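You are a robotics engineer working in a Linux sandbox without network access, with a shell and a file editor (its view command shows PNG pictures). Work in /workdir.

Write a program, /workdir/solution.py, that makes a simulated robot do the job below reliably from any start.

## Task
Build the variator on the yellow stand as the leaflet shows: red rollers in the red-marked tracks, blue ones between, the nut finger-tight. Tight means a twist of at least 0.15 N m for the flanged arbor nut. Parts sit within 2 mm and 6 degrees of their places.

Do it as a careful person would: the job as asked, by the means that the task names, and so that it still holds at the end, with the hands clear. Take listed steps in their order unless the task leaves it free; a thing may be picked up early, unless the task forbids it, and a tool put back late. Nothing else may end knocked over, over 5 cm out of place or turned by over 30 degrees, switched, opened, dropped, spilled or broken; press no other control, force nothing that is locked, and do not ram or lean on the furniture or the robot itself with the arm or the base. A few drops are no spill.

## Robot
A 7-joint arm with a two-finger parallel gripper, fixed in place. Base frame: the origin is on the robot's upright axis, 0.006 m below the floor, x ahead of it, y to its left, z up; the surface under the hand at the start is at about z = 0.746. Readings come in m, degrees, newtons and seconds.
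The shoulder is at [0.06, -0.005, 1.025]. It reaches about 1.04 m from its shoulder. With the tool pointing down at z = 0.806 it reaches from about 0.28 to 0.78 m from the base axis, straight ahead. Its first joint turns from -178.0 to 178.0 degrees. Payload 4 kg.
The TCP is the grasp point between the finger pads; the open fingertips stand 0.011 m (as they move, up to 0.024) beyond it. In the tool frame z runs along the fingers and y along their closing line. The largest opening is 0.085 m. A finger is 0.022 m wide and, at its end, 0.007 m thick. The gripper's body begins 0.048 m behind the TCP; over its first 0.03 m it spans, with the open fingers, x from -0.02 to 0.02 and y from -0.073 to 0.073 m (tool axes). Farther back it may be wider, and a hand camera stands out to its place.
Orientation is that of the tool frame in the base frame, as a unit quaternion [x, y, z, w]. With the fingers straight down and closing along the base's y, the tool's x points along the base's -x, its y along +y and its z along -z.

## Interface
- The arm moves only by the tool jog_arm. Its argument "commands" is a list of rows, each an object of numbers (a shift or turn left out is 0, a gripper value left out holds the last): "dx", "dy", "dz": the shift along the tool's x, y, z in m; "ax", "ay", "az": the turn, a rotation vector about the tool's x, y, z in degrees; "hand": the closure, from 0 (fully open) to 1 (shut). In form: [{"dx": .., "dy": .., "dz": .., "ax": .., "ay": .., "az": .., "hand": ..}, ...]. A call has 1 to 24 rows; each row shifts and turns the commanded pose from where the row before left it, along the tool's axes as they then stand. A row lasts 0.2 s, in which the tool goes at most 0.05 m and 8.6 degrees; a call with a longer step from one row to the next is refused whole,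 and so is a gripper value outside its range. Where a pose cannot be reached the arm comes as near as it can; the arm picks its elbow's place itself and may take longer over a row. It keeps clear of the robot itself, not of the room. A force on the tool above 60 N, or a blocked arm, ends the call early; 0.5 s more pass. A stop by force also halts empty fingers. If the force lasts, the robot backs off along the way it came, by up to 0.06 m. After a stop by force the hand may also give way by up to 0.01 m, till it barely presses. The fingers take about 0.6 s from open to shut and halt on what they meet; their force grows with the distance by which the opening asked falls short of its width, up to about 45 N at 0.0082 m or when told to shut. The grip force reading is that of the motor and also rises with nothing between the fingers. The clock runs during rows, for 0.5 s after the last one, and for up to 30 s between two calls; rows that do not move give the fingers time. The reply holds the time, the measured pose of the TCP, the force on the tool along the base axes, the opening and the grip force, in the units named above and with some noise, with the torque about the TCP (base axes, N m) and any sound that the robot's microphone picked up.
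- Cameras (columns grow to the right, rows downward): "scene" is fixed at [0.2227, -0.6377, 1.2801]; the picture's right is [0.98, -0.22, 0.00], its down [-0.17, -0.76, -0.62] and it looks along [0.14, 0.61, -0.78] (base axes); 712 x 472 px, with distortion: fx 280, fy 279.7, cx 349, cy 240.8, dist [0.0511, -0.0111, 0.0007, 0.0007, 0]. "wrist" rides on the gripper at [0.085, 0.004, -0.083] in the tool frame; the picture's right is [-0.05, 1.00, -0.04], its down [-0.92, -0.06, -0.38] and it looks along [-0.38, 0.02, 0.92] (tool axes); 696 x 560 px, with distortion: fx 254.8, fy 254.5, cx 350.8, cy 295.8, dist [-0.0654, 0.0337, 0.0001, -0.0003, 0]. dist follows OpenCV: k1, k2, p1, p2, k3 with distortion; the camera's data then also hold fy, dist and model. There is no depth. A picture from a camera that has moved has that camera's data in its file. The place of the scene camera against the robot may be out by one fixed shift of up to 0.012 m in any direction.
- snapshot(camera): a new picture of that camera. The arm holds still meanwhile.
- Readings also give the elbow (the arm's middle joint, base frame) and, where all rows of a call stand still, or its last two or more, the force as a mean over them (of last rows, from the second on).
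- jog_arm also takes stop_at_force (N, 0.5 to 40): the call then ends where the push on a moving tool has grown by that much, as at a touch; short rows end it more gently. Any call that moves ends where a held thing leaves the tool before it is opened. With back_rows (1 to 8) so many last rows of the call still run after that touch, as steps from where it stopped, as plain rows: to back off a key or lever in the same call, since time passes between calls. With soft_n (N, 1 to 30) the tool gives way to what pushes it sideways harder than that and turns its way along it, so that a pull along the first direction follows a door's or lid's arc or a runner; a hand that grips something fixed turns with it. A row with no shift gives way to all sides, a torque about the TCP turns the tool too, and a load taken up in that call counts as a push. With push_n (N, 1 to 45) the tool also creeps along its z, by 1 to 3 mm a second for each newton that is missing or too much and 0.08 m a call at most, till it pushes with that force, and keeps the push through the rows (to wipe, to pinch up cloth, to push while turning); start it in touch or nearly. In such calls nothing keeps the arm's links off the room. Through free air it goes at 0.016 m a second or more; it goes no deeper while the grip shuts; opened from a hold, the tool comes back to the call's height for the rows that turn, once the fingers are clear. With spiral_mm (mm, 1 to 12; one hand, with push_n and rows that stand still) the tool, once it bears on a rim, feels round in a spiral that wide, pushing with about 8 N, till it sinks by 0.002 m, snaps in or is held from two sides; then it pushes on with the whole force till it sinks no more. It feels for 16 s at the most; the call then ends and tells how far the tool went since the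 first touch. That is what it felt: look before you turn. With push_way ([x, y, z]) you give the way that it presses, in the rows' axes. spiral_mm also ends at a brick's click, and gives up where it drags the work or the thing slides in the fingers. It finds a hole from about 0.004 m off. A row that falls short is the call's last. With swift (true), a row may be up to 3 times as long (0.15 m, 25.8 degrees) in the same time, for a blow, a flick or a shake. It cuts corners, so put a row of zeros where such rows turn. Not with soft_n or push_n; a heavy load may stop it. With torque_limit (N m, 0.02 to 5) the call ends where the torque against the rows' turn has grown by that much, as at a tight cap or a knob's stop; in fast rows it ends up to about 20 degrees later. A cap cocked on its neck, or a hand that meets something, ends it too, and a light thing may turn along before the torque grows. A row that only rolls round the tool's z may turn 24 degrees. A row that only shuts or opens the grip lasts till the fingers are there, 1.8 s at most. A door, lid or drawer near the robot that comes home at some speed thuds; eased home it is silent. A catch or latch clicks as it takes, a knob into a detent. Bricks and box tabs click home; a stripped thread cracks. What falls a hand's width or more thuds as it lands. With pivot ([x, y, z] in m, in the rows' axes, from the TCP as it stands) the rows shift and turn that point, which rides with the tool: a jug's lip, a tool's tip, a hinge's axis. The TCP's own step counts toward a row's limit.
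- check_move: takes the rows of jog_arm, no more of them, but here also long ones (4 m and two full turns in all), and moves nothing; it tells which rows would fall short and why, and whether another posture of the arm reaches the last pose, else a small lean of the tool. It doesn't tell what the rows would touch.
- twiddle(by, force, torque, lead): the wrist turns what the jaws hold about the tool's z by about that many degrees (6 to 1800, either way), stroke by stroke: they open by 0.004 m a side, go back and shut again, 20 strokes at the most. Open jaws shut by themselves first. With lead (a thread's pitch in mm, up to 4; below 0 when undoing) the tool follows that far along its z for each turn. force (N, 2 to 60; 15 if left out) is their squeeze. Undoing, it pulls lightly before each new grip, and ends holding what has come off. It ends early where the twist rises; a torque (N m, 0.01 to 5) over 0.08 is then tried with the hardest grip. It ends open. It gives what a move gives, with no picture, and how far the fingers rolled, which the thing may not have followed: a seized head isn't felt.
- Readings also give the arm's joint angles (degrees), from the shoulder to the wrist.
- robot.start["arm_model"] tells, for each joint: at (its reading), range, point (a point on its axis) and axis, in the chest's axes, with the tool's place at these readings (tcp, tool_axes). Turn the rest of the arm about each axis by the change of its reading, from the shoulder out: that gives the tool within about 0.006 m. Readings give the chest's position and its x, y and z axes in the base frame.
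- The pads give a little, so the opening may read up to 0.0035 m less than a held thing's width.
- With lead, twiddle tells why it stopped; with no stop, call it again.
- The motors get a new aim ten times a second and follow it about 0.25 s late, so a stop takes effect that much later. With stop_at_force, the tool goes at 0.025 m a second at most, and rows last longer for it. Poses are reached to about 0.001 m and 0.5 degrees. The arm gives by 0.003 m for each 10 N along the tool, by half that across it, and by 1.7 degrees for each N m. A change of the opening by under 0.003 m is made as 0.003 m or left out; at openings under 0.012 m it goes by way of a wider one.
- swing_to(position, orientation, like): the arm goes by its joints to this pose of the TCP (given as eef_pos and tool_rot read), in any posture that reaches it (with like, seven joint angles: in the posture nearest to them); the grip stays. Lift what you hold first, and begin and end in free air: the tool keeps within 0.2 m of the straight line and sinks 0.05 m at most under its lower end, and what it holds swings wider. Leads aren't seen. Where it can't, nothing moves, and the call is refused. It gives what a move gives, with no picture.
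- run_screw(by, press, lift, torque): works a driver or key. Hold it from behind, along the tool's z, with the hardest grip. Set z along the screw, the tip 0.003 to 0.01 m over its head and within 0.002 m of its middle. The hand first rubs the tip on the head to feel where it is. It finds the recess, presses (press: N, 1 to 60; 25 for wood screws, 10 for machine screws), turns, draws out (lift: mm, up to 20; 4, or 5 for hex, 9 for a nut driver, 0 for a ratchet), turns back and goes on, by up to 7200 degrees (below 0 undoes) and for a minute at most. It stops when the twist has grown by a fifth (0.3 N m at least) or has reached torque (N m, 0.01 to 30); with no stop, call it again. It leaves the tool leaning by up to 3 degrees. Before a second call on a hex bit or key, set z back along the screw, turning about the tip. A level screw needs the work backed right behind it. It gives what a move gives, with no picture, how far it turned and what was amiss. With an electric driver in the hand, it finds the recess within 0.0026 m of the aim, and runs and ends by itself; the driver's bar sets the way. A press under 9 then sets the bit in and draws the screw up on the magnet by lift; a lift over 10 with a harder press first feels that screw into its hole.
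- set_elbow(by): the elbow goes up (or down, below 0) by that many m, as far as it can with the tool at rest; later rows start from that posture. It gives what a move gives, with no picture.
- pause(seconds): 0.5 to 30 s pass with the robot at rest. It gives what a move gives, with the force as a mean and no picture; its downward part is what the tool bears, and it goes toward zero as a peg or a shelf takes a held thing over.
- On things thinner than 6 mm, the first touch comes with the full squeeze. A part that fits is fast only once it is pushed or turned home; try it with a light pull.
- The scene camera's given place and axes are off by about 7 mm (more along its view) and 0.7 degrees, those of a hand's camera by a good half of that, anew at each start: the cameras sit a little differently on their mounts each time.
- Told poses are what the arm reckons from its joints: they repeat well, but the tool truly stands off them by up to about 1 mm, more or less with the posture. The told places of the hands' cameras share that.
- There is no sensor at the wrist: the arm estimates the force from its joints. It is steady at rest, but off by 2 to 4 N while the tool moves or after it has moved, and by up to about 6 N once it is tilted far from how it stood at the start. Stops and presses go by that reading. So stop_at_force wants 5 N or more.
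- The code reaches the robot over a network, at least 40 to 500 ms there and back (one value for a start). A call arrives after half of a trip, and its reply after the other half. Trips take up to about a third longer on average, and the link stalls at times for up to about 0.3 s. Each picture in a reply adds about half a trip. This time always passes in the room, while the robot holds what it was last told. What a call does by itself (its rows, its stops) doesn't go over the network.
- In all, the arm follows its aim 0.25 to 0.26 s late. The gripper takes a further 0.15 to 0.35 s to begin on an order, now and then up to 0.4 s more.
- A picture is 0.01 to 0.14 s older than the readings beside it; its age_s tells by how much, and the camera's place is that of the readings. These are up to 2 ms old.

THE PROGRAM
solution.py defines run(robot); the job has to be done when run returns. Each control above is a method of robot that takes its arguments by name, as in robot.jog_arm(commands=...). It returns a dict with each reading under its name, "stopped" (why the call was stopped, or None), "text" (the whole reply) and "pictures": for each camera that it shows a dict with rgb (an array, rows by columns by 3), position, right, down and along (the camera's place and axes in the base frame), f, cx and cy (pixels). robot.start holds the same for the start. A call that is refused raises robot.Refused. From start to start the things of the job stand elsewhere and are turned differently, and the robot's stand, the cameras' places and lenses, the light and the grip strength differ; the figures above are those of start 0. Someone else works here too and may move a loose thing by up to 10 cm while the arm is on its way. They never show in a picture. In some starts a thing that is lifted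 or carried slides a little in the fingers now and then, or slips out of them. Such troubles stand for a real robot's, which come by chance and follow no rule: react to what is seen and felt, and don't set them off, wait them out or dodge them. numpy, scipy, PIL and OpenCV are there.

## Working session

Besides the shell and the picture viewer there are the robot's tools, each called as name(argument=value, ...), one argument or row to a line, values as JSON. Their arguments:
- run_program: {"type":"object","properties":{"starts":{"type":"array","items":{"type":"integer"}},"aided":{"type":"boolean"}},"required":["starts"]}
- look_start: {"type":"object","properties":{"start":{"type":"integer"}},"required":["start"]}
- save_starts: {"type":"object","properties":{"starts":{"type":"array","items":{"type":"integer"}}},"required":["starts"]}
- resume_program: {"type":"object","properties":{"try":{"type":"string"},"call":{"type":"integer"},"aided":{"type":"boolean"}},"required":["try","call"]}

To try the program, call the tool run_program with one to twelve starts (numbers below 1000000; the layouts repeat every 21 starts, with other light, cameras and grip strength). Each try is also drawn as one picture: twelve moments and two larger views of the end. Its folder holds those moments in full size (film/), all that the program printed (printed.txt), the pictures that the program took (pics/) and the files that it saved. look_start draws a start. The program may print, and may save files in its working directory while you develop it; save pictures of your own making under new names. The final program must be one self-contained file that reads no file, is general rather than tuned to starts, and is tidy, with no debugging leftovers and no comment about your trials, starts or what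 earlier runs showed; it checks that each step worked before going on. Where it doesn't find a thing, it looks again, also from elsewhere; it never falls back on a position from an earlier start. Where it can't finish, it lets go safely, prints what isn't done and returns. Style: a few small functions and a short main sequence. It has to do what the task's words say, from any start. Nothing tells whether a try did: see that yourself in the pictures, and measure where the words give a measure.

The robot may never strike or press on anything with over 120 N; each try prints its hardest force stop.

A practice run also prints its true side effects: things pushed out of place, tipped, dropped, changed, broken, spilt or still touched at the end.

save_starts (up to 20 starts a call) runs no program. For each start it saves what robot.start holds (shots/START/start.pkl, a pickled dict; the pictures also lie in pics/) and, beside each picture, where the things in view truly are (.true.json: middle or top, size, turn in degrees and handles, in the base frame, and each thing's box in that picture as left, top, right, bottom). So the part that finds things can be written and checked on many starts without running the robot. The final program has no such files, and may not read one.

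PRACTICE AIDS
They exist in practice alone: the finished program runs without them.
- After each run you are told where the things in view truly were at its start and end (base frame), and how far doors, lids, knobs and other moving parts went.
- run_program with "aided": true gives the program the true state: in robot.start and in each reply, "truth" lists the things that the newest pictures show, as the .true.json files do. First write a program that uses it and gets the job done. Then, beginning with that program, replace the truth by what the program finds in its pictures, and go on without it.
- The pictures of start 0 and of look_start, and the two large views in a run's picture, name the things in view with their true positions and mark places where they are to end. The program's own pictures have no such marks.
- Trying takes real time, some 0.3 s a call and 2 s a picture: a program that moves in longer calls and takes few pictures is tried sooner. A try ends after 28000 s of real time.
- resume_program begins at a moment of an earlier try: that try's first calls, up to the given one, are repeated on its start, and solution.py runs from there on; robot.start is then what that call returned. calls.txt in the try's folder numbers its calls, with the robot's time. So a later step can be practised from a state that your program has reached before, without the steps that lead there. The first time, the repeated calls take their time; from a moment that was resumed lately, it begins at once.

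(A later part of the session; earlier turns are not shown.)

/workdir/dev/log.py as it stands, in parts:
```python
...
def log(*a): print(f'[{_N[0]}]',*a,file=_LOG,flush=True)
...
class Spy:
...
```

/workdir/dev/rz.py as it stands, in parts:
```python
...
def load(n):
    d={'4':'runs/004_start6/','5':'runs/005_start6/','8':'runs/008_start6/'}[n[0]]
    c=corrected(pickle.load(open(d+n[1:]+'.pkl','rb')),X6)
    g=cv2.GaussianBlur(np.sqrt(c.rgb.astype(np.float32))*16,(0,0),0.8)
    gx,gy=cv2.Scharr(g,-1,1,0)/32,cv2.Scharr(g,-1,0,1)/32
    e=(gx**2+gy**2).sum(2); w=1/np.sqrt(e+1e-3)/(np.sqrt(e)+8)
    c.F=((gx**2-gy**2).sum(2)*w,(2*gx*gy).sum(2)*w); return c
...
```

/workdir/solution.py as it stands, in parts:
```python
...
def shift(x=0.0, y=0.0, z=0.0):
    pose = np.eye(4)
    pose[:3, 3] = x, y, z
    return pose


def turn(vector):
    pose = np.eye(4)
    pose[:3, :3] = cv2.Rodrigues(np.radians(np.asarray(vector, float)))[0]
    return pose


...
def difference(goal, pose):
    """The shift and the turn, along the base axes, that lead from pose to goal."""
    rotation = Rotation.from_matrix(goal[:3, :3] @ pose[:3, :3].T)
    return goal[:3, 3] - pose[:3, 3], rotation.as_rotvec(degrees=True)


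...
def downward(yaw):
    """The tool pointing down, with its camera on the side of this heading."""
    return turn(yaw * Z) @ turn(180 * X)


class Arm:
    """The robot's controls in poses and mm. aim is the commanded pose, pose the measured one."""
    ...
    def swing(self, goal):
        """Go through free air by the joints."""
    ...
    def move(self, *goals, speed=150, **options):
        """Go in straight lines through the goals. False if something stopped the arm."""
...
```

View /workdir/start0/pics/000_scene.png

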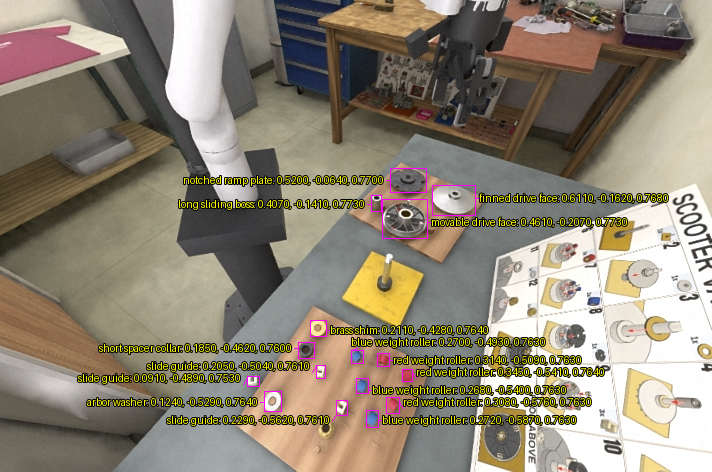

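View /workdir/start0/pics/000_wrist.png

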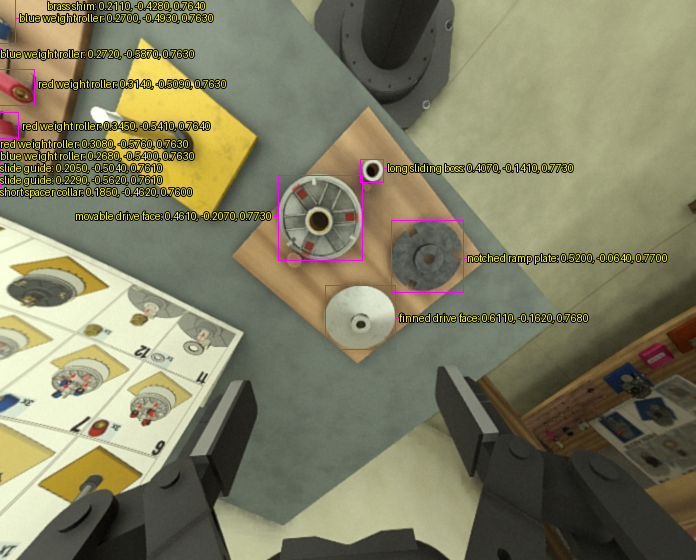

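```bash
cd /workdir && ls runs/010_start0 runs/010_start0/film | head -80; tail -5 runs/010_start0/calls.txt; python3 -c "
import pickle
T=pickle.load(open('dev/truth.pkl','rb'))
for t in T[0]: print(t)
"; grep -v '^\[[0-9]*\]     ' runs/010_start0/log.txt
```

```text
runs/010_start0:
cal.pkl
calls.txt
film
film.png
fit041.pkl
fit073.pkl
fit102.pkl
log.txt
pics
printed.txt
solution.py
v003.pkl
v005.pkl
v007.pkl
v009.pkl
v011.pkl
v013.pkl
v015.pkl
v017.pkl
v019.pkl
v021.pkl
v023.pkl
v025.pkl
v029.pkl
v031.pkl
v041.pkl
v048.pkl
v053.pkl
v056.pkl
v061.pkl
v063.pkl
v073.pkl
v079.pkl
v082.pkl
v085.pkl
v090.pkl
v092.pkl
v102.pkl
v108.pkl
v111.pkl
v114.pkl

runs/010_start0/film:
00_0s.png
01_15s.png
02_35s.png
03_46s.png
04_56s.png
05_67s.png
06_98s.png
07_110s.png
08_124s.png
09_140s.png
10_157s.png
11_172s.png
110 169.2 s jog_arm
111 169.3 s snapshot
112 170.4 s jog_arm
113 171.6 s jog_arm
114 171.6 s snapshot
{'name': 'finned drive face', 'centre': [0.611, -0.162, 0.768], 'size': [0.108, 0.108, 0.028], 'yaw': -175.0, 'tilt': 0, 'foot_top_z': [0.754, 0.782], 'box': [432, 185, 475, 215]}
{'name': 'brass shim', 'centre': [0.211, -0.428, 0.764], 'size': [0.031, 0.031, 0.001], 'yaw': 21.0, 'tilt': 0, 'foot_top_z': [0.763, 0.765], 'box': [310, 320, 326, 336]}
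{'name': 'long sliding boss', 'centre': [0.407, -0.141, 0.773], 'size': [0.023, 0.023, 0.038], 'yaw': 40.0, 'tilt': 0, 'foot_top_z': [0.754, 0.792], 'box': [371, 195, 381, 211]}
{'name': 'movable drive face', 'centre': [0.461, -0.207, 0.773], 'size': [0.108, 0.108, 0.038], 'yaw': -179.0, 'tilt': 0, 'foot_top_z': [0.754, 0.792], 'box': [382, 199, 427, 238]}
{'name': 'red weight roller', 'centre': [0.345, -0.541, 0.764], 'size': [0.017, 0.014, 0.017], 'yaw': -105.0, 'tilt': 2, 'foot_top_z': [0.755, 0.773], 'box': [402, 369, 412, 381]}
{'name': 'blue weight roller', 'centre': [0.272, -0.587, 0.763], 'size': [0.017, 0.014, 0.017], 'yaw': -134.0, 'tilt': 0, 'foot_top_z': [0.754, 0.772], 'box': [366, 410, 378, 427]}
{'name': 'red weight roller', 'centre': [0.308, -0.576, 0.763], 'size': [0.017, 0.014, 0.017], 'yaw': 38.0, 'tilt': 0, 'foot_top_z': [0.755, 0.772], 'box': [386, 397, 399, 413]}
{'name': 'blue weight roller', 'centre': [0.268, -0.54, 0.763], 'size': [0.017, 0.014, 0.017], 'yaw': -131.0, 'tilt': 0, 'foot_top_z': [0.754, 0.772], 'box': [356, 378, 368, 393]}
{'name': 'red weight roller', 'centre': [0.314, -0.509, 0.763], 'size': [0.017, 0.014, 0.017], 'yaw': -40.0, 'tilt': 0, 'foot_top_z': [0.754, 0.772], 'box': [377, 353, 389, 366]}
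{'name': 'blue weight roller', 'centre': [0.27, -0.493, 0.763], 'size': [0.017, 0.014, 0.017], 'yaw': 38.0, 'tilt': 0, 'foot_top_z': [0.754, 0.772], 'box': [351, 350, 363, 363]}
{'name': 'notched ramp plate', 'centre': [0.52, -0.064, 0.77], 'size': [0.1, 0.1, 0.012], 'yaw': -29.0, 'tilt': 0, 'foot_top_z': [0.764, 0.776], 'box': [390, 168, 426, 192]}
{'name': 'slide guide', 'centre': [0.091, -0.489, 0.753], 'size': [0.011, 0.015, 0.014], 'yaw': 83.0, 'tilt': 0, 'foot_top_z': [0.746, 0.759], 'box': [247, 376, 259, 386]}
{'name': 'slide guide', 'centre': [0.205, -0.504, 0.761], 'size': [0.011, 0.015, 0.014], 'yaw': 156.0, 'tilt': 0, 'foot_top_z': [0.754, 0.768], 'box': [316, 365, 325, 378]}
{'name': 'slide guide', 'centre': [0.229, -0.562, 0.761], 'size': [0.011, 0.015, 0.014], 'yaw': 139.0, 'tilt': 0, 'foot_top_z': [0.754, 0.768], 'box': [336, 400, 347, 415]}
{'name': 'short spacer collar', 'centre': [0.185, -0.462, 0.76], 'size': [0.025, 0.025, 0.012], 'yaw': 17.0, 'tilt': 0, 'foot_top_z': [0.754, 0.766], 'box': [298, 342, 314, 358]}
{'name': 'arbor washer', 'centre': [0.124, -0.529, 0.764], 'size': [0.027, 0.027, 0.002], 'yaw': -117.0, 'tilt': 0, 'foot_top_z': [0.763, 0.765], 'box': [264, 391, 281, 411]}
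[25] told fix [ 0.15 -0.25 -0.07  0.05 -0.04 -0.05] [0.13 0.2  0.25 0.06 0.06 0.05]
[25] cal [-0.81 -1.96  0.51  0.1  -0.34  0.02] [ 360.27 -365.91  750.83] 0.9536481334095854 0.7479234091147495 0.4815577355412275
[25] cal [-0.91 -1.02  3.39  0.23 -0.16  0.27] [ 360.41 -365.99  745.57] 0.9606267494790197 0.8323578906546838 0.638755797937651
[25] cal [-0.68 -1.53  3.43  0.16 -0.2   0.26] [ 360.44 -366.    745.51] 0.9610515024428582 0.8314977535443369 0.6990433621250315
[31] finned found [0.56 0.09 0.93] lean[-0.3 -0.6] yaw-1.9 0.78 v 29 31
[36] at grasp [-0.46  0.1  -0.32] lean[-0.2  0.3] yaw0.2
[37] width 28.447124472308605 29.3
[41] in hand [ 0.26 -0.11 45.64] lean[ 0.2 -0.6] yaw160.4 was [-0.08 -0.25 45.61] lean[ 0.3 -0.9] yaw160.4 0.74 target [-0.01 -0.27 -0.  ] lean[-0. -0.] yaw0.0 0.84 v 41
[47] down True [-0.01  0.01 -2.1 ] lean[0.2 0.2] yaw-0.3
[49] spiral [ 0.04 -0.21 -2.11] lean[ 0.5 -0.5] yaw3.7
[50] down True [ 0.11 -0.15 -2.1 ] lean[ 0.5 -0.3] yaw4.1
[56] placed [-0.19 -0.16 23.29] lean[-1.4 -0.3] yaw-84.1 z/k 24.2317616228103 0.49 v 53 56
[63] brass found [ 0.09 -0.32  0.19] lean[-0.7 -1.2] yaw0.7 0.81 v 61 63
[68] at grasp [-0.16 -0.39  0.53] lean[-0.2 -0. ] yaw0.1
[69] width 30.753648078171462 30.700000000000003
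[73] in hand [ 0.11  0.03 20.23] lean[1.  0.8] yaw-92.3 was [-0.03  1.01 20.18] lean[0.8 0.4] yaw-92.3 0.78 target [-0.66 -0.48 -0.02] lean[ 0. -0.] yaw-0.0 0.59 v 73
[78] down True [ 0.59 -0.23 -0.14] lean[0.2 0.2] yaw0.3
[85] placed [-0.55 -0.08 50.32] lean[ 1.3 -0.7] yaw173.8 z/k 52.35429550290681 0.47 v 82 85
[92] long found [-0.01  0.89 -0.72] lean[ 0.4 -0.2] yaw-5.5 0.6 v 90 92
[97] at grasp [-0.32  0.14 -0.  ] lean[ 0.2 -0. ] yaw0.1
[98] width 23.065236058628596 23.3
[102] in hand [-1.16 -0.08 47.54] lean[ 0.4 -0.3] yaw-56.7 was [-0.14 -0.01 47.56] lean[ 0.1 -0.1] yaw-56.7 0.81 target [-0.14 -0.43 -0.01] lean[0. 0.] yaw-0.0 0.59 v 102
[107] down True [-0.06 -0.49  1.46] lean[-0.1 -0.1] yaw-0.0
[114] placed [-0.03 -0.92 50.26] lean[ 0.  -0.1] yaw138.4 z/k 52.29331245606274 0.55 v 111 114
```

```bash
cd /workdir && sed -n 14,110p runs/010_start0/log.txt | cut -c1-170
```

```text
[25] cal [-0.81 -1.96  0.51  0.1  -0.34  0.02] [ 360.27 -365.91  750.83] 0.9536481334095854 0.7479234091147495 0.4815577355412275
[25] cal [-0.91 -1.02  3.39  0.23 -0.16  0.27] [ 360.41 -365.99  745.57] 0.9606267494790197 0.8323578906546838 0.638755797937651
[25] cal [-0.68 -1.53  3.43  0.16 -0.2   0.26] [ 360.44 -366.    745.51] 0.9610515024428582 0.8314977535443369 0.6990433621250315
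[26]     swing_to 0  [ 577.6 -151.8  960.1] F [-1.2, -0.8, 0.7] M [0.15, -0.17, -0.09] w 85.2 0.0 q37 [0.1, 0.1] t 54.8 
[27]     jog_arm 4  [ 577.6 -151.9  854.1] F [0.7, 0.5, 1.2] M [-0.11, 0.11, -0.09] w 85.2 0.0 q37 [0.2, 0.1] t 56.1 
[28]     jog_arm 1  [ 577.6 -152.6  854.6] F [0.1, -0.4, 0.2] M [0.05, 0.13, -0.03] w 37.7 0.1 q37 [0.1, 0.1] t 57.5 ['mean force: [0.24, -0.28, 0.32]']
[30]     jog_arm 2  [ 611.3 -162.6  821.5] F [1.1, -0.3, 0.6] M [-0.04, 0.09, 0.03] w 37.7 0.1 q37 [0.3, 0.2] t 58.5 
[31] finned found [0.56 0.09 0.93] lean[-0.3 -0.6] yaw-1.9 0.78 v 29 31
[32]     jog_arm 2  [ 610.6 -162.1  822.3] F [-0.4, -0.7, 1.2] M [0.04, -0.01, 0.06] w 37.7 0.1 q37 [0.3, 0.6] t 59.6 
[33]     jog_arm 2  [ 610.7 -161.9  822. ] F [0.2, 0.7, 0.8] M [-0.15, 0.14, 0.18] w 37.7 0.1 q37 [0.5, 0.0] t 60.5 
[34]     jog_arm 2  [ 610.7 -162.1  822.6] F [0.1, -1.9, 0.2] M [0.24, 0.15, 0.11] w 37.7 0.1 q37 [0.4, 0.2] t 61.5 
[35]     jog_arm 2  [ 610.5 -162.3  821.9] F [0.8, -0.6, 0.9] M [0.03, 0.19, 0.09] w 37.7 0.1 q37 [0.2, 0.5] t 62.4 
[36]     jog_arm 5 {'stop_at_force': 8} [ 610.2 -162.2  800.5] F [1.4, -0.7, 2.2] M [0.14, 0.29, 0.09] w 37.7 0.1 q37 [0.5, 0.2] t 64.0 
[36] at grasp [-0.46  0.1  -0.32] lean[-0.2  0.3] yaw0.2
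[37]     jog_arm 1  [ 610.3 -162.2  800.6] F [1.8, -1.3, 1.8] M [0.18, 0.34, 0.1] w 29.3 38.5 q37 [0.5, 0.2] t 65.1 ['mean force: [1.5, -0.85, 2.01]']
[37] width 28.447124472308605 29.3
[38]     jog_arm 6  [ 610.2 -162.   961. ] F [-0.5, 0.5, -2.6] M [-0.2, -0.11, 0.07] w 29.3 38.3 q37 [0.8, 0.2] t 66.9 
[39]     swing_to 0  [ 359.3 -365.6  960.3] F [0.9, -0.3, -1.8] M [0.06, 0.28, 0.07] w 29.3 37.9 q37 [1.4, 0.2] t 69.1 
[40]     jog_arm 2  [ 360.1 -365.4  913.9] F [-0.2, -0.3, -0.4] M [0.0, -0.01, 0.0] w 29.3 38.4 q37 [1.4, 0.7] t 70.0 
[41] in hand [ 0.26 -0.11 45.64] lean[ 0.2 -0.6] yaw160.4 was [-0.08 -0.25 45.61] lean[ 0.3 -0.9] yaw160.4 0.74 target [-0.01 -0.27 -0.  ] lean[-0. -0.] yaw0.0 0.84 v 41
[42]     jog_arm 2  [ 360.4 -365.   911.5] F [1.1, -0.2, -1.3] M [-0.05, 0.21, -0.04] w 29.3 38.2 q37 [1.3, 0.9] t 71.1 
[43]     jog_arm 2  [ 360.2 -365.7  912.6] F [0.7, -0.9, -0.7] M [0.09, 0.17, -0.03] w 29.3 38.3 q37 [1.5, 0.6] t 72.1 
[44]     jog_arm 2  [ 359.3 -364.7  912. ] F [1.6, 0.1, -2.1] M [-0.06, 0.19, -0.05] w 29.3 38.4 q37 [1.5, 0.6] t 73.0 
[45]     jog_arm 2  [ 360.5 -365.9  911.7] F [-0.5, -1.1, -2.3] M [0.21, -0.09, 0.03] w 29.3 38.3 q37 [1.5, 0.7] t 74.0 
[46]     jog_arm 24 {'stop_at_force': 10} [ 359.6 -365.2  825.8] F [4.2, -3.1, 0.3] M [0.01, 0.27, -0.02] w 29.3 38.1 q37 [1.5, 1.6] t 79.3 
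[47]     jog_arm 4 {'stop_at_force': 10} [ 359.8 -365.2  814.4] F [2.1, -2.5, 5.3] M [0.08, 0.3, 0.01] w 29.3 38.4 q37 [1.5, 1.7] t 80.6 
[47] down True [-0.01  0.01 -2.1 ] lean[0.2 0.2] yaw-0.3
[49]     jog_arm 4 {'push_n': 10, 'spiral_mm': 3} [ 360.  -365.1  814.4] F [1.0, -0.2, 7.0] M [0.05, 0.27, -0.07] w 29.3 38.6 q37 [2.9, -0.8] t 97.5 ['mean force: [0.41, 
[49] spiral [ 0.04 -0.21 -2.11] lean[ 0.5 -0.5] yaw3.7
[50]     jog_arm 1 {'stop_at_force': 10} [ 360.  -365.2  814.4] F [0.0, 1.3, 13.3] M [0.0, 0.34, 0.17] w 29.3 38.3 q37 [3.0, -1.0] t 98.2 
[50] down True [ 0.11 -0.15 -2.1 ] lean[ 0.5 -0.3] yaw4.1
[51]     jog_arm 1  [ 359.9 -365.   814.4] F [0.7, 0.0, 1.2] M [0.02, 0.12, 0.0] w 33.1 0.0 q37 [3.1, -1.1] t 100.2 ['mean force: [0.77, -0.04, 1.26]']
[52]     jog_arm 2  [ 359.9 -363.7  838.1] F [0.3, 0.6, -0.6] M [-0.09, 0.11, -0.12] w 33.1 0.1 q37 [3.3, -1.4] t 101.2 
[54]     jog_arm 3  [ 359.9 -363.8  908. ] F [-0.2, -0.5, 0.1] M [0.06, 0.1, -0.1] w 33.1 0.1 q37 [3.9, -1.7] t 102.4 
[55]     jog_arm 3  [ 325.3 -314.4  907.1] F [0.5, -0.6, -0.7] M [0.17, 0.1, -0.03] w 33.1 0.0 q37 [4.0, -2.5] t 103.6 
[56] placed [-0.19 -0.16 23.29] lean[-1.4 -0.3] yaw-84.1 z/k 24.2317616228103 0.49 v 53 56
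[57]     jog_arm 2  [ 325.7 -314.4  957.3] F [0.5, 0.1, 0.1] M [0.03, 0.19, 0.05] w 33.1 0.0 q37 [4.4, -2.8] t 104.7 
[58]     swing_to 0  [ 198.5 -395.4  960.1] F [0.9, -0.5, 0.5] M [0.02, 0.17, 0.03] w 33.1 0.1 q37 [1.9, 0.9] t 106.4 
[59]     jog_arm 5  [ 200.3 -394.1  838.9] F [0.2, 0.3, 0.8] M [-0.06, 0.15, 0.06] w 33.1 0.0 q37 [2.3, 1.7] t 107.9 
[60]     jog_arm 1  [ 200.2 -394.   838.9] F [0.1, 0.3, 0.5] M [-0.06, 0.15, 0.05] w 40.3 0.1 q37 [2.3, 1.7] t 108.9 ['mean force: [0.15, 0.33, 0.54]']
[62]     jog_arm 2  [ 212.  -427.6  805.4] F [0.4, -0.1, 1.3] M [0.06, 0.21, 0.08] w 40.3 0.1 q37 [2.4, 2.1] t 110.1 
[63] brass found [ 0.09 -0.32  0.19] lean[-0.7 -1.2] yaw0.7 0.81 v 61 63
[64]     jog_arm 2  [ 210.6 -428.5  806.6] F [-0.2, -0.5, 0.8] M [0.12, 0.11, 0.03] w 40.3 0.0 q37 [2.5, 2.1] t 111.1 
[65]     jog_arm 2  [ 211.8 -427.9  804.6] F [0.1, -0.4, 0.9] M [0.07, 0.16, 0.04] w 40.3 0.1 q37 [2.1, 2.6] t 112.1 
[66]     jog_arm 2  [ 211.2 -428.2  806.6] F [0.7, -0.1, 1.1] M [-0.07, 0.21, 0.07] w 40.3 0.1 q37 [2.5, 2.2] t 113.0 
[67]     jog_arm 2  [ 211.1 -428.9  805.3] F [1.1, -0.4, 0.9] M [0.01, 0.24, 0.05] w 40.3 0.0 q37 [2.5, 2.2] t 114.0 
[68]     jog_arm 5 {'stop_at_force': 8} [ 211.6 -428.   783.1] F [-0.4, -1.0, 0.5] M [0.05, -0.02, 0.09] w 40.3 0.0 q37 [2.5, 2.3] t 115.5 
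[68] at grasp [-0.16 -0.39  0.53] lean[-0.2 -0. ] yaw0.1
[69]     jog_arm 1  [ 212.  -427.9  783.8] F [-0.7, -0.7, -0.5] M [-0.02, -0.11, 0.12] w 30.7 44.2 q37 [2.1, 2.7] t 117.2 ['mean force: [-0.67, -0.79, -0.08]']
[69] width 30.753648078171462 30.700000000000003
[70]     jog_arm 6  [ 210.8 -428.   959.9] F [0.7, -1.0, 0.1] M [0.14, 0.23, -0.07] w 30.7 44.1 q37 [2.0, 1.3] t 119.8 
[71]     swing_to 0  [ 360.9 -365.5  960.8] F [-0.4, -0.5, -0.3] M [0.09, -0.01, -0.01] w 30.7 44.6 q37 [0.3, -1.1] t 122.1 
[72]     jog_arm 3  [ 361.6 -364.6  887.6] F [-0.2, -0.6, 1.1] M [0.16, 0.09, 0.02] w 30.7 44.2 q37 [0.6, -0.8] t 123.3 
[73] in hand [ 0.11  0.03 20.23] lean[1.  0.8] yaw-92.3 was [-0.03  1.01 20.18] lean[0.8 0.4] yaw-92.3 0.78 target [-0.66 -0.48 -0.02] lean[ 0. -0.] yaw-0.0 0.59 v 73
[74]     jog_arm 2  [ 360.6 -366.   887.4] F [0.1, -0.7, 0.0] M [0.12, 0.11, 0.02] w 30.7 44.5 q37 [0.6, -0.6] t 124.4 
[75]     jog_arm 2  [ 361.2 -364.8  886.2] F [0.5, -0.6, -0.1] M [0.09, 0.15, 0.0] w 30.7 44.0 q37 [0.6, -0.7] t 125.3 
[76]     jog_arm 2  [ 361.5 -364.6  886.5] F [-0.6, 0.9, 1.1] M [-0.08, -0.02, 0.07] w 30.7 44.0 q37 [0.8, -1.0] t 126.3 
[77]     jog_arm 2  [ 360.7 -365.1  886.4] F [-0.1, -0.9, -0.1] M [0.04, 0.08, 0.07] w 30.7 43.5 q37 [0.7, -0.7] t 127.2 
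[78]     jog_arm 20 {'stop_at_force': 10} [ 361.5 -365.4  817. ] F [-2.2, 0.1, 2.3] M [0.01, 0.1, -0.06] w 30.7 44.3 q37 [1.0, -0.9] t 131.8 
[78] down True [ 0.59 -0.23 -0.14] lean[0.2 0.2] yaw0.3
[80]     jog_arm 1  [ 361.8 -365.2  816.8] F [1.1, -0.7, 0.1] M [0.04, 0.2, -0.07] w 35.5 0.0 q37 [1.0, -0.9] t 133.0 ['mean force: [-0.78, -0.32, 0.9]']
[81]     jog_arm 2  [ 361.3 -365.6  847.1] F [1.4, -0.4, -0.3] M [0.09, 0.36, -0.09] w 35.5 0.1 q37 [1.1, -0.8] t 134.0 
[83]     jog_arm 3  [ 361.6 -365.5  911. ] F [0.5, -0.6, -0.8] M [0.1, 0.18, -0.04] w 35.5 0.1 q37 [1.4, -0.6] t 136.0 
[84]     jog_arm 3  [ 324.  -318.6  911.5] F [2.0, -0.6, 0.0] M [0.14, 0.35, -0.01] w 35.5 0.1 q37 [1.5, -0.9] t 137.3 
[85] placed [-0.55 -0.08 50.32] lean[ 1.3 -0.7] yaw173.8 z/k 52.35429550290681 0.47 v 82 85
[86]     jog_arm 2  [ 324.1 -318.6  960.8] F [0.2, -0.2, -0.2] M [0.01, -0.01, 0.07] w 35.5 0.1 q37 [1.8, -0.8] t 138.3 
[87]     swing_to 0  [ 374.6 -127.3  959.8] F [1.2, -0.7, 1.5] M [0.03, 0.23, -0.01] w 35.5 0.1 q37 [-0.2, 0.2] t 140.3 
[88]     jog_arm 4  [ 374.7 -127.6  857.1] F [0.0, 0.4, 0.7] M [-0.1, 0.04, -0.03] w 35.5 0.1 q37 [0.2, -0.1] t 141.8 
[89]     jog_arm 1  [ 374.3 -128.1  857.4] F [0.7, 0.8, 0.4] M [-0.14, 0.16, -0.01] w 32.4 0.0 q37 [0.0, 0.6] t 143.1 ['mean force: [0.46, 0.75, 0.42]']
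[91]     jog_arm 2  [ 406.7 -141.3  824.6] F [0.8, -0.1, 0.5] M [0.02, 0.08, 0.1] w 32.4 0.1 q37 [0.2, 0.7] t 144.8 
[92] long found [-0.01  0.89 -0.72] lean[ 0.4 -0.2] yaw-5.5 0.6 v 90 92
[93]     jog_arm 2  [ 406.1 -140.3  822.8] F [0.2, -0.4, 0.5] M [0.05, 0.0, 0.04] w 32.4 0.1 q37 [0.1, 0.8] t 145.9 
[94]     jog_arm 2  [ 407.5 -140.   823.2] F [-0.3, -0.4, 0.3] M [-0.03, 0.02, -0.04] w 32.4 0.0 q37 [0.5, 0.2] t 146.9 
[95]     jog_arm 2  [ 405.5 -141.   822.9] F [0.0, 0.9, 0.1] M [-0.15, 0.08, 0.03] w 32.4 0.1 q37 [0.1, 1.0] t 147.8 
[96]     jog_arm 2  [ 406.6 -140.3  823.1] F [0.5, 0.1, 0.8] M [-0.02, 0.26, -0.05] w 32.4 0.1 q37 [0.6, 0.2] t 148.8 
[97]     jog_arm 5 {'stop_at_force': 8} [ 406.1 -140.5  801. ] F [1.5, 0.1, 0.1] M [-0.03, 0.19, -0.07] w 32.4 0.1 q37 [0.1, 0.9] t 150.3 
[97] at grasp [-0.32  0.14 -0.  ] lean[ 0.2 -0. ] yaw0.1
[98]     jog_arm 1  [ 406.6 -140.6  801.1] F [0.6, 0.5, 0.5] M [-0.04, 0.1, -0.08] w 23.3 43.5 q37 [0.1, 0.9] t 151.9 ['mean force: [0.83, 0.38, 0.49]']
[98] width 23.065236058628596 23.3
[99]     jog_arm 6  [ 406.4 -140.9  959.8] F [1.5, -1.5, -0.9] M [0.12, 0.34, -0.11] w 23.3 43.9 q37 [0.6, 0.8] t 154.4 
[100]     swing_to 0  [ 360.1 -365.8  959.9] F [0.2, -0.8, -1.1] M [0.1, 0.09, -0.01] w 23.3 44.1 q37 [1.4, 0.4] t 157.2 
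[101]     jog_arm 2  [ 361.1 -365.6  916.5] F [-0.5, 0.8, -0.8] M [-0.23, 0.06, 0.11] w 23.3 43.9 q37 [1.4, 0.8] t 158.1 
[102] in hand [-1.16 -0.08 47.54] lean[ 0.4 -0.3] yaw-56.7 was [-0.14 -0.01 47.56] lean[ 0.1 -0.1] yaw-56.7 0.81 target [-0.14 -0.43 -0.01] lean[0. 0.] yaw-0.0 0.59 v 102
[103]     jog_arm 2  [ 361.1 -366.4  913.6] F [-0.6, 0.1, 0.3] M [-0.06, 0.04, 0.06] w 23.3 44.8 q37 [1.4, 0.9] t 159.2 
[104]     jog_arm 2  [ 361.1 -366.1  913.6] F [0.3, -0.5, 0.1] M [0.02, 0.16, 0.11] w 23.3 44.0 q37 [1.7, 0.3] t 160.2 
[105]     jog_arm 2  [ 360.3 -366.6  913.9] F [0.8, -0.6, -0.6] M [-0.05, 0.25, 0.16] w 23.3 44.3 q37 [1.7, 0.4] t 161.1 
[106]     jog_arm 2  [ 361.2 -365.4  914.2] F [-0.4, -0.3, -0.4] M [-0.06, 0.03, 0.02] w 23.3 44.0 q37 [1.6, 0.6] t 162.0 
[107]     jog_arm 20 {'stop_at_force': 10} [ 361.3 -365.8  843.9] F [1.6, 1.0, -0.1] M [-0.04, 0.27, -0.03] w 23.3 43.9 q37 [1.9, 0.6] t 166.6 
[107] down True [-0.06 -0.49  1.46] lean[-0.1 -0.1] yaw-0.0
[109]     jog_arm 1  [ 361.4 -366.3  844.2] F [0.5, 0.5, -0.3] M [-0.08, 0.11, -0.01] w 28.1 0.0 q37 [1.9, 0.7] t 168.1 ['mean force: [0.8, 0.67, -0.22]']
[110]     jog_arm 2  [ 361.4 -366.3  874.9] F [-0.2, 0.9, 0.5] M [-0.23, 0.19, -0.12] w 28.1 0.1 q37 [2.1, 0.6] t 169.2 
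[112]     jog_arm 2  [ 361.6 -366.1  910.7] F [1.9, -0.7, -0.4] M [0.03, 0.48, 0.01] w 28.1 0.1 q37 [2.3, 0.7] t 170.4 
[113]     jog_arm 3  [ 323.3 -320.2  909.9] F [1.5, -0.9, 0.5] M [0.03, 0.27, -0.16] w 28.1 0.1 q37 [2.4, 0.5] t 171.6 
[114] placed [-0.03 -0.92 50.26] lean[ 0.  -0.1] yaw138.4 z/k 52.29331245606274 0.55 v 111 114
```

```bash
cd /workdir && cat src/[a-e]_*.py dev/log.py > solution.py && cat >> solution.py <<'E'

def run(robot):
    robot=Spy(robot); arm=Arm(robot)
    G=shift(360,-365,960)@downward(-50)
    arm.swing(G); arm.move(G)
    def rep(tag):
        by,ab=difference(arm.pose,arm.aim)
        log(tag,(by@G[:3,:3]).round(2),(ab@G[:3,:3]).round(2),'abs',((arm.pose[:3,3]-G[:3,3])@G[:3,:3]).round(2),np.array(robot.last['joint angles']))
    for name,det,sp in [('z3',shift(0,0,-3)@turn(1.5*Z),150),('z8',shift(0,0,-8),150),('z8slow',shift(0,0,-8),14),('diag',shift(0,3,-8)@turn([1.5,0,1.5]),150),('diagslow',shift(0,3,-8)@turn([1.5,0,1.5]),14),('spin',turn(3*Z),150)]:
        for dx,dy in [(0,0),(0,0),(0,0),(0,0),(.3,0),(.6,0),(.6,.3),(.6,.6),(0,0)]:
            A=G@shift(dx,dy,0)
            arm.move(A@det,A,speed=sp); rep(f'{name} {dx} {dy}')
        arm.move(arm.aim); rep('still')
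        arm.move(arm.aim); rep('still')
E
```

```text
(no output)
```

run_program(
  starts=[0],
  aided=true,
)

```text
start 0: the program ran to its end; ended at 86 s after 68 calls; force stops 0; side effects: none; picture: runs/011_start0/film.png
truly, at the start (base frame, m): finned drive face middle [0.611, -0.162, 0.768], turned -175.0 degrees; brass shim middle [0.211, -0.428, 0.764], turned 21.0 degrees; long sliding boss middle [0.407, -0.141, 0.773], turned 40.0 degrees; movable drive face middle [0.461, -0.207, 0.773], turned -179.0 degrees; red weight roller middle [0.345, -0.541, 0.764], turned -105.0 degrees; blue weight roller middle [0.272, -0.587, 0.763], turned -134.0 degrees; red weight roller middle [0.308, -0.576, 0.763], turned 38.0 degrees; blue weight roller middle [0.268, -0.54, 0.763], turned -131.0 degrees; red weight roller middle [0.314, -0.509, 0.763], turned -40.0 degrees; blue weight roller middle [0.27, -0.493, 0.763], turned 38.0 degrees; notched ramp plate middle [0.52, -0.064, 0.77], turned -29.0 degrees; slide guide middle [0.091, -0.489, 0.753], turned 83.0 degrees; slide guide middle [0.205, -0.504, 0.761], turned 156.0 degrees; slide guide middle [0.229, -0.562, 0.761], turned 139.0 degrees; short spacer collar middle [0.185, -0.462, 0.76], turned 17.0 degrees; arbor washer middle [0.124, -0.529, 0.764], turned -117.0 degrees
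truly, at the end (base frame, m): finned drive face middle [0.611, -0.162, 0.768], turned -175.0 degrees; brass shim middle [0.211, -0.428, 0.764], turned 21.0 degrees; long sliding boss middle [0.407, -0.141, 0.773], turned 40.0 degrees; movable drive face middle [0.461, -0.207, 0.773], turned -179.0 degrees; red weight roller middle [0.345, -0.541, 0.764], turned -105.0 degrees; blue weight roller middle [0.272, -0.587, 0.763], turned -134.0 degrees; red weight roller middle [0.308, -0.576, 0.763], turned 38.0 degrees; blue weight roller middle [0.268, -0.54, 0.763], turned -131.0 degrees; red weight roller middle [0.314, -0.509, 0.763], turned -40.0 degrees; blue weight roller middle [0.27, -0.493, 0.763], turned 38.0 degrees; notched ramp plate middle [0.52, -0.064, 0.77], turned -29.0 degrees; slide guide middle [0.091, -0.489, 0.753], turned 83.0 degrees; slide guide middle [0.205, -0.504, 0.761], turned 156.0 degrees; slide guide middle [0.229, -0.562, 0.761], turned 139.0 degrees; short spacer collar middle [0.185, -0.462, 0.76], turned 17.0 degrees; arbor washer middle [0.124, -0.529, 0.764], turned -117.0 degrees
```

```bash
cd /workdir && grep -v '^\[[0-9]*\]     ' runs/011_start0/log.txt | cut -d' ' -f2- | tr -s ' '
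```

```text
z3 0 0 [-0.37 -0.18 0.5 ] [0.15 0.06 0.16] abs [-0.37 -0.18 0.5 ] [-50.1 26.2 1.1 88.8 -0.7 64.8 1.2]
z3 0 0 [-0.49 0.11 -0.3 ] [0.05 0.1 0.05] abs [-0.49 0.11 -0.3 ] [-50.1 26.3 1.1 88.6 -0.7 65. 1.4]
z3 0 0 [ 0.06 -0.08 0.1 ] [0.05 0.1 0.05] abs [ 0.06 -0.08 0.1 ] [-50.1 26.3 1.1 88.6 -0.7 65. 1.4]
z3 0 0 [-0.06 0.08 0.1 ] [0.05 0.1 0.05] abs [-0.06 0.08 0.1 ] [-50.1 26.3 1.2 88.6 -0.7 65. 1.4]
z3 0.3 0 [-0.43 0.15 0. ] [0.05 0.1 0.05] abs [-0.13 0.15 0. ] [-50.1 26.3 1.2 88.6 -0.7 65. 1.5]
z3 0.6 0 [ 0.03 -0.13 -0.1 ] [0.05 0.1 0.05] abs [ 0.63 -0.13 -0.1 ] [-50. 26.4 1.2 88.5 -0.7 65. 1.4]
z3 0.6 0.3 [-0.17 -0.2 -0.3 ] [0.05 0.1 0.05] abs [ 0.43 0.1 -0.3 ] [-50. 26.3 1.2 88.5 -0.8 65. 1.5]
z3 0.6 0.6 [-0.1 -0.57 -0. ] [ 0.1 0.21 -0.1 ] abs [0.5 0.03 0. ] [-50. 26.4 1.3 88.6 -0.8 64.9 1.5]
z3 0 0 [ 0.31 0.26 -0.3 ] [ 0.1 0.21 -0.1 ] abs [ 0.31 0.26 -0.3 ] [-50. 26.3 1.3 88.6 -0.8 64.9 1.6]
still [ 0.31 0.26 -0.5 ] [ 0.1 0.21 -0.1 ] abs [ 0.31 0.26 -0.5 ] [-50. 26.3 1.3 88.6 -0.8 65. 1.5]
still [ 0.31 0.26 -0.5 ] [ 0.1 0.21 -0.1 ] abs [ 0.31 0.26 -0.5 ] [-50. 26.3 1.3 88.6 -0.8 65. 1.6]
z8 0 0 [-0.14 0.01 0.1 ] [ 0.1 0.21 -0.1 ] abs [-0.14 0.01 0.1 ] [-49.9 26.3 1.4 88.7 -0.8 64.9 1.6]
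z8 0 0 [-0.13 0.15 -0.4 ] [ 0.1 0.21 -0.1 ] abs [-0.13 0.15 -0.4 ] [-49.9 26.2 1.4 88.7 -0.8 64.9 1.6]
z8 0 0 [-0.27 0.17 -0.1 ] [ 0.1 0.21 -0.1 ] abs [-0.27 0.17 -0.1 ] [-49.9 26.2 1.5 88.7 -0.9 64.9 1.6]
z8 0 0 [-0.33 0.24 0.3 ] [ 0.1 0.21 -0.1 ] abs [-0.33 0.24 0.3 ] [-49.8 26.2 1.5 88.8 -0.9 64.8 1.7]
z8 0.3 0 [-0.39 -0.21 0.1 ] [ 0.05 0.1 -0.1 ] abs [-0.09 -0.21 0.1 ] [-49.7 26.3 1.6 88.7 -0.9 64.9 1.6]
z8 0.6 0 [-0.52 0.06 0.1 ] [ 0.1 0.21 -0.1 ] abs [0.08 0.06 0.1 ] [-49.7 26.3 1.7 88.7 -1. 64.9 1.7]
z8 0.6 0.3 [ 0.05 -0.14 0.4 ] [ 0.1 0.21 -0.1 ] abs [0.65 0.16 0.4 ] [-49.7 26.3 1.7 88.6 -1. 64.9 1.7]
z8 0.6 0.6 [-0.1 -0.57 -0. ] [ 0.1 0.21 -0.1 ] abs [0.5 0.03 0. ] [-49.7 26.3 1.8 88.6 -1. 65. 1.8]
z8 0 0 [ 0.22 0.05 -0.3 ] [ 0.1 0.21 -0.1 ] abs [ 0.22 0.05 -0.3 ] [-49.6 26.3 1.8 88.6 -1.1 65. 1.8]
still [ 0.14 -0.01 -0.6 ] [ 0.1 0.21 -0.1 ] abs [ 0.14 -0.01 -0.6 ] [-49.6 26.2 1.8 88.6 -1.1 65. 1.8]
still [ 0.08 0.06 -0.5 ] [ 0.1 0.21 -0.1 ] abs [ 0.08 0.06 -0.5 ] [-49.6 26.2 1.8 88.6 -1.1 65. 1.8]
z8slow 0 0 [0.08 0.06 0. ] [ 0.1 0.21 -0.1 ] abs [0.08 0.06 0. ] [-49.6 26.3 1.9 88.6 -1.1 64.9 1.8]
z8slow 0 0 [-0.13 0.15 -0.2 ] [ 0.1 0.21 -0.1 ] abs [-0.13 0.15 -0.2 ] [-49.5 26.2 2. 88.7 -1.1 64.9 1.9]
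z8slow 0 0 [-0.27 0.17 0.2 ] [ 0.1 0.21 -0.1 ] abs [-0.27 0.17 0.2 ] [-49.5 26.3 2. 88.7 -1.2 64.9 1.9]
z8slow 0 0 [-0.01 -0.14 -0.1 ] [ 0.1 0.21 -0.1 ] abs [-0.01 -0.14 -0.1 ] [-49.4 26.3 2.1 88.7 -1.2 64.9 1.9]
z8slow 0.3 0 [-0.38 -0.06 0.4 ] [ 0.1 0.21 -0.1 ] abs [-0.08 -0.06 0.4 ] [-49.4 26.3 2.2 88.7 -1.2 64.9 1.9]
z8slow 0.6 0 [ 0.14 0.36 -0.2 ] [ 0.1 0.21 -0.1 ] abs [ 0.74 0.36 -0.2 ] [-49.4 26.3 2.3 88.6 -1.3 65. 2. ]
z8slow 0.6 0.3 [-0.1 -0.27 0.4 ] [ 0.1 0.21 -0.1 ] abs [0.5 0.03 0.4 ] [-49.3 26.4 2.3 88.6 -1.3 64.9 2. ]
z8slow 0.6 0.6 [ 0.4 0.24 -0.1 ] [ 0.1 0.21 -0.1 ] abs [ 1. 0.84 -0.1 ] [-49.3 26.4 2.4 88.5 -1.3 65. 2.1]
z8slow 0 0 [ 0.41 -0.18 0.5 ] [ 0.1 0.21 -0.1 ] abs [ 0.41 -0.18 0.5 ] [-49.2 26.3 2.5 88.7 -1.4 64.9 2. ]
still [ 0.33 -0.24 0.4 ] [ 0.1 0.21 -0.1 ] abs [ 0.33 -0.24 0.4 ] [-49.2 26.3 2.5 88.7 -1.4 64.9 2. ]
still [ 0.33 -0.24 0.3 ] [ 0.1 0.21 -0.1 ] abs [ 0.33 -0.24 0.3 ] [-49.2 26.3 2.5 88.7 -1.4 64.9 2. ]
diag 0 0 [-0.55 0.19 -0.1 ] [ 0.05 0.1 -0.1 ] abs [-0.55 0.19 -0.1 ] [-49.2 26.3 2.5 88.7 -1.4 65. 2.2]
diag 0 0 [ 0.49 -0.11 0.4 ] [ 0.1 0.21 -0.1 ] abs [ 0.49 -0.11 0.4 ] [-49.1 26.3 2.6 88.6 -1.3 64.9 2.1]
diag 0 0 [ 0. -0. 0.1] [ 0.05 0.1 -0.1 ] abs [ 0. -0. 0.1] [-49. 26.3 2.6 88.7 -1.4 65. 2.1]
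diag 0 0 [0.36 0.04 0.2 ] [-0.01 0.26 -0.1 ] abs [0.36 0.04 0.2 ] [-49. 26.2 2.7 88.7 -1.3 64.8 2.1]
diag 0.3 0 [0.34 0.01 0.3 ] [ 0.1 0.21 -0.1 ] abs [0.64 0.01 0.3 ] [-49. 26.3 2.8 88.7 -1.5 64.8 2.2]
diag 0.6 0 [-0.2 -0.32 -0.4 ] [ 0.1 0.21 -0.1 ] abs [ 0.4 -0.32 -0.4 ] [-48.9 26.3 2.8 88.6 -1.5 65. 2.1]
diag 0.6 0.3 [-0.25 -0.4 -0.3 ] [0.3 0.11 0.05] abs [ 0.35 -0.1 -0.3 ] [-50.4 26.4 0.8 88.4 -0.7 65.1 1.4]
diag 0.6 0.6 [-0.39 0.23 -0.8 ] [0.04 0.36 0.05] abs [ 0.21 0.83 -0.8 ] [-50.1 26.1 1. 88.8 -0.5 64.7 1.2]
diag 0 0 [-0.54 -0.45 -0.2 ] [ 0.04 0.36 -0.1 ] abs [-0.54 -0.45 -0.2 ] [-50.1 26.1 1. 88.9 -0.6 64.6 1.4]
still [-0.34 -0.68 0.2 ] [ 0.25 0.26 -0.1 ] abs [-0.34 -0.68 0.2 ] [-50.1 26.1 1. 89. -0.7 64.6 1.4]
still [-0.34 -0.68 0.2 ] [ 0.19 0.42 -0.1 ] abs [-0.34 -0.68 0.2 ] [-50.1 26.1 1. 89. -0.7 64.6 1.4]
diagslow 0 0 [-0.41 0.18 0.9 ] [0. 0. 0.05] abs [-0.41 0.18 0.9 ] [-50. 26.4 1.2 88.6 -0.6 65. 1.3]
diagslow 0 0 [-0.6 -0.37 0.6 ] [0.05 0.1 0.05] abs [-0.6 -0.37 0.6 ] [-49.9 26.3 1.3 88.8 -0.6 64.9 1.2]
diagslow 0 0 [-0.1 -0.35 0.4 ] [-0.01 0.26 -0.1 ] abs [-0.1 -0.35 0.4 ] [-49.8 26.2 1.3 88.9 -0.7 64.6 1.4]
diagslow 0 0 [-0.68 -0.44 -0.1 ] [-0.01 0.26 -0.1 ] abs [-0.68 -0.44 -0.1 ] [-49.7 26.2 1.4 88.8 -0.6 64.8 1.4]
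diagslow 0.3 0 [-0.34 -0.42 0.7 ] [0.26 0.01 0.16] abs [-0.04 -0.42 0.7 ] [-49.8 26.5 1.5 88.5 -0.9 65.1 1.4]
diagslow 0.6 0 [-0.32 -0.02 0.3 ] [0.09 0.46 0.05] abs [ 0.28 -0.02 0.3 ] [-49.7 26.2 1.6 88.9 -0.9 64.6 1.4]
diagslow 0.6 0.3 [-0.01 -0.07 0.2 ] [0.19 0.42 0.05] abs [0.59 0.23 0.2 ] [-49.8 26.2 1.7 88.8 -1. 64.6 1.7]
diagslow 0.6 0.6 [-0.01 -0.37 0.8 ] [0. 0. 0.16] abs [0.59 0.23 0.8 ] [-49.5 26.5 1.8 88.4 -0.9 65.1 1.4]
diagslow 0 0 [ 0.35 -0.1 -0. ] [0.26 0.01 0.31] abs [ 0.35 -0.1 -0. ] [-49.6 26.4 1.9 88.4 -1.1 65.2 1.4]
still [ 0.42 -0.04 -0.2 ] [0.26 0.01 0.31] abs [ 0.42 -0.04 -0.2 ] [-49.6 26.4 1.9 88.4 -1.2 65.2 1.4]
still [ 0.42 -0.04 -0.3 ] [0.26 0.01 0.31] abs [ 0.42 -0.04 -0.3 ] [-49.6 26.4 1.9 88.4 -1.2 65.2 1.4]
spin 0 0 [ 0.42 -0.04 -0.2 ] [0.26 0.01 0.31] abs [ 0.42 -0.04 -0.2 ] [-49.6 26.4 1.9 88.4 -1.2 65.2 1.5]
spin 0 0 [-0.05 0.22 -0.3 ] [0.15 0.06 0.05] abs [-0.05 0.22 -0.3 ] [-49.6 26.3 1.9 88.5 -1.2 65.1 1.9]
spin 0 0 [ 0.09 0.21 -0.1 ] [0.26 0.01 0.16] abs [ 0.09 0.21 -0.1 ] [-49.6 26.4 2. 88.5 -1.3 65.2 1.7]
spin 0 0 [ 0.14 -0.01 -0. ] [-0.11 0.3 0.16] abs [ 0.14 -0.01 -0. ] [-49.2 26.2 2.2 88.8 -0.9 64.7 1.3]
spin 0.3 0 [-0.53 -0.19 -0. ] [-0.01 0.26 0.05] abs [-0.23 -0.19 -0. ] [-49.3 26.2 2.2 88.8 -1. 64.8 1.6]
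spin 0.6 0 [-0.24 0.04 0. ] [-0.01 0.26 0.05] abs [0.36 0.04 0. ] [-49.3 26.2 2.2 88.7 -1.1 64.8 1.7]
spin 0.6 0.3 [-0.25 -0.4 -0. ] [-0.01 0.26 -0.1 ] abs [ 0.35 -0.1 -0. ] [-49.3 26.2 2.2 88.7 -1.1 64.8 1.8]
spin 0.6 0.6 [ 0.38 0.09 -0.1 ] [-0.01 0.26 0.05] abs [ 0.98 0.69 -0.1 ] [-49.3 26.3 2.3 88.6 -1.2 64.9 1.9]
spin 0 0 [-0.01 -0.14 -0.1 ] [0.15 0.31 0.05] abs [-0.01 -0.14 -0.1 ] [-49.2 26.2 2.4 88.8 -1.2 64.7 1.9]
still [ 0. -0. 0.4] [0.1 0.21 0.05] abs [ 0. -0. 0.4] [-49.2 26.3 2.4 88.8 -1.2 64.8 1.9]
still [ 0.06 -0.08 0.3 ] [0.1 0.21 0.05] abs [ 0.06 -0.08 0.3 ] [-49.2 26.2 2.4 88.8 -1.2 64.8 1.9]
```

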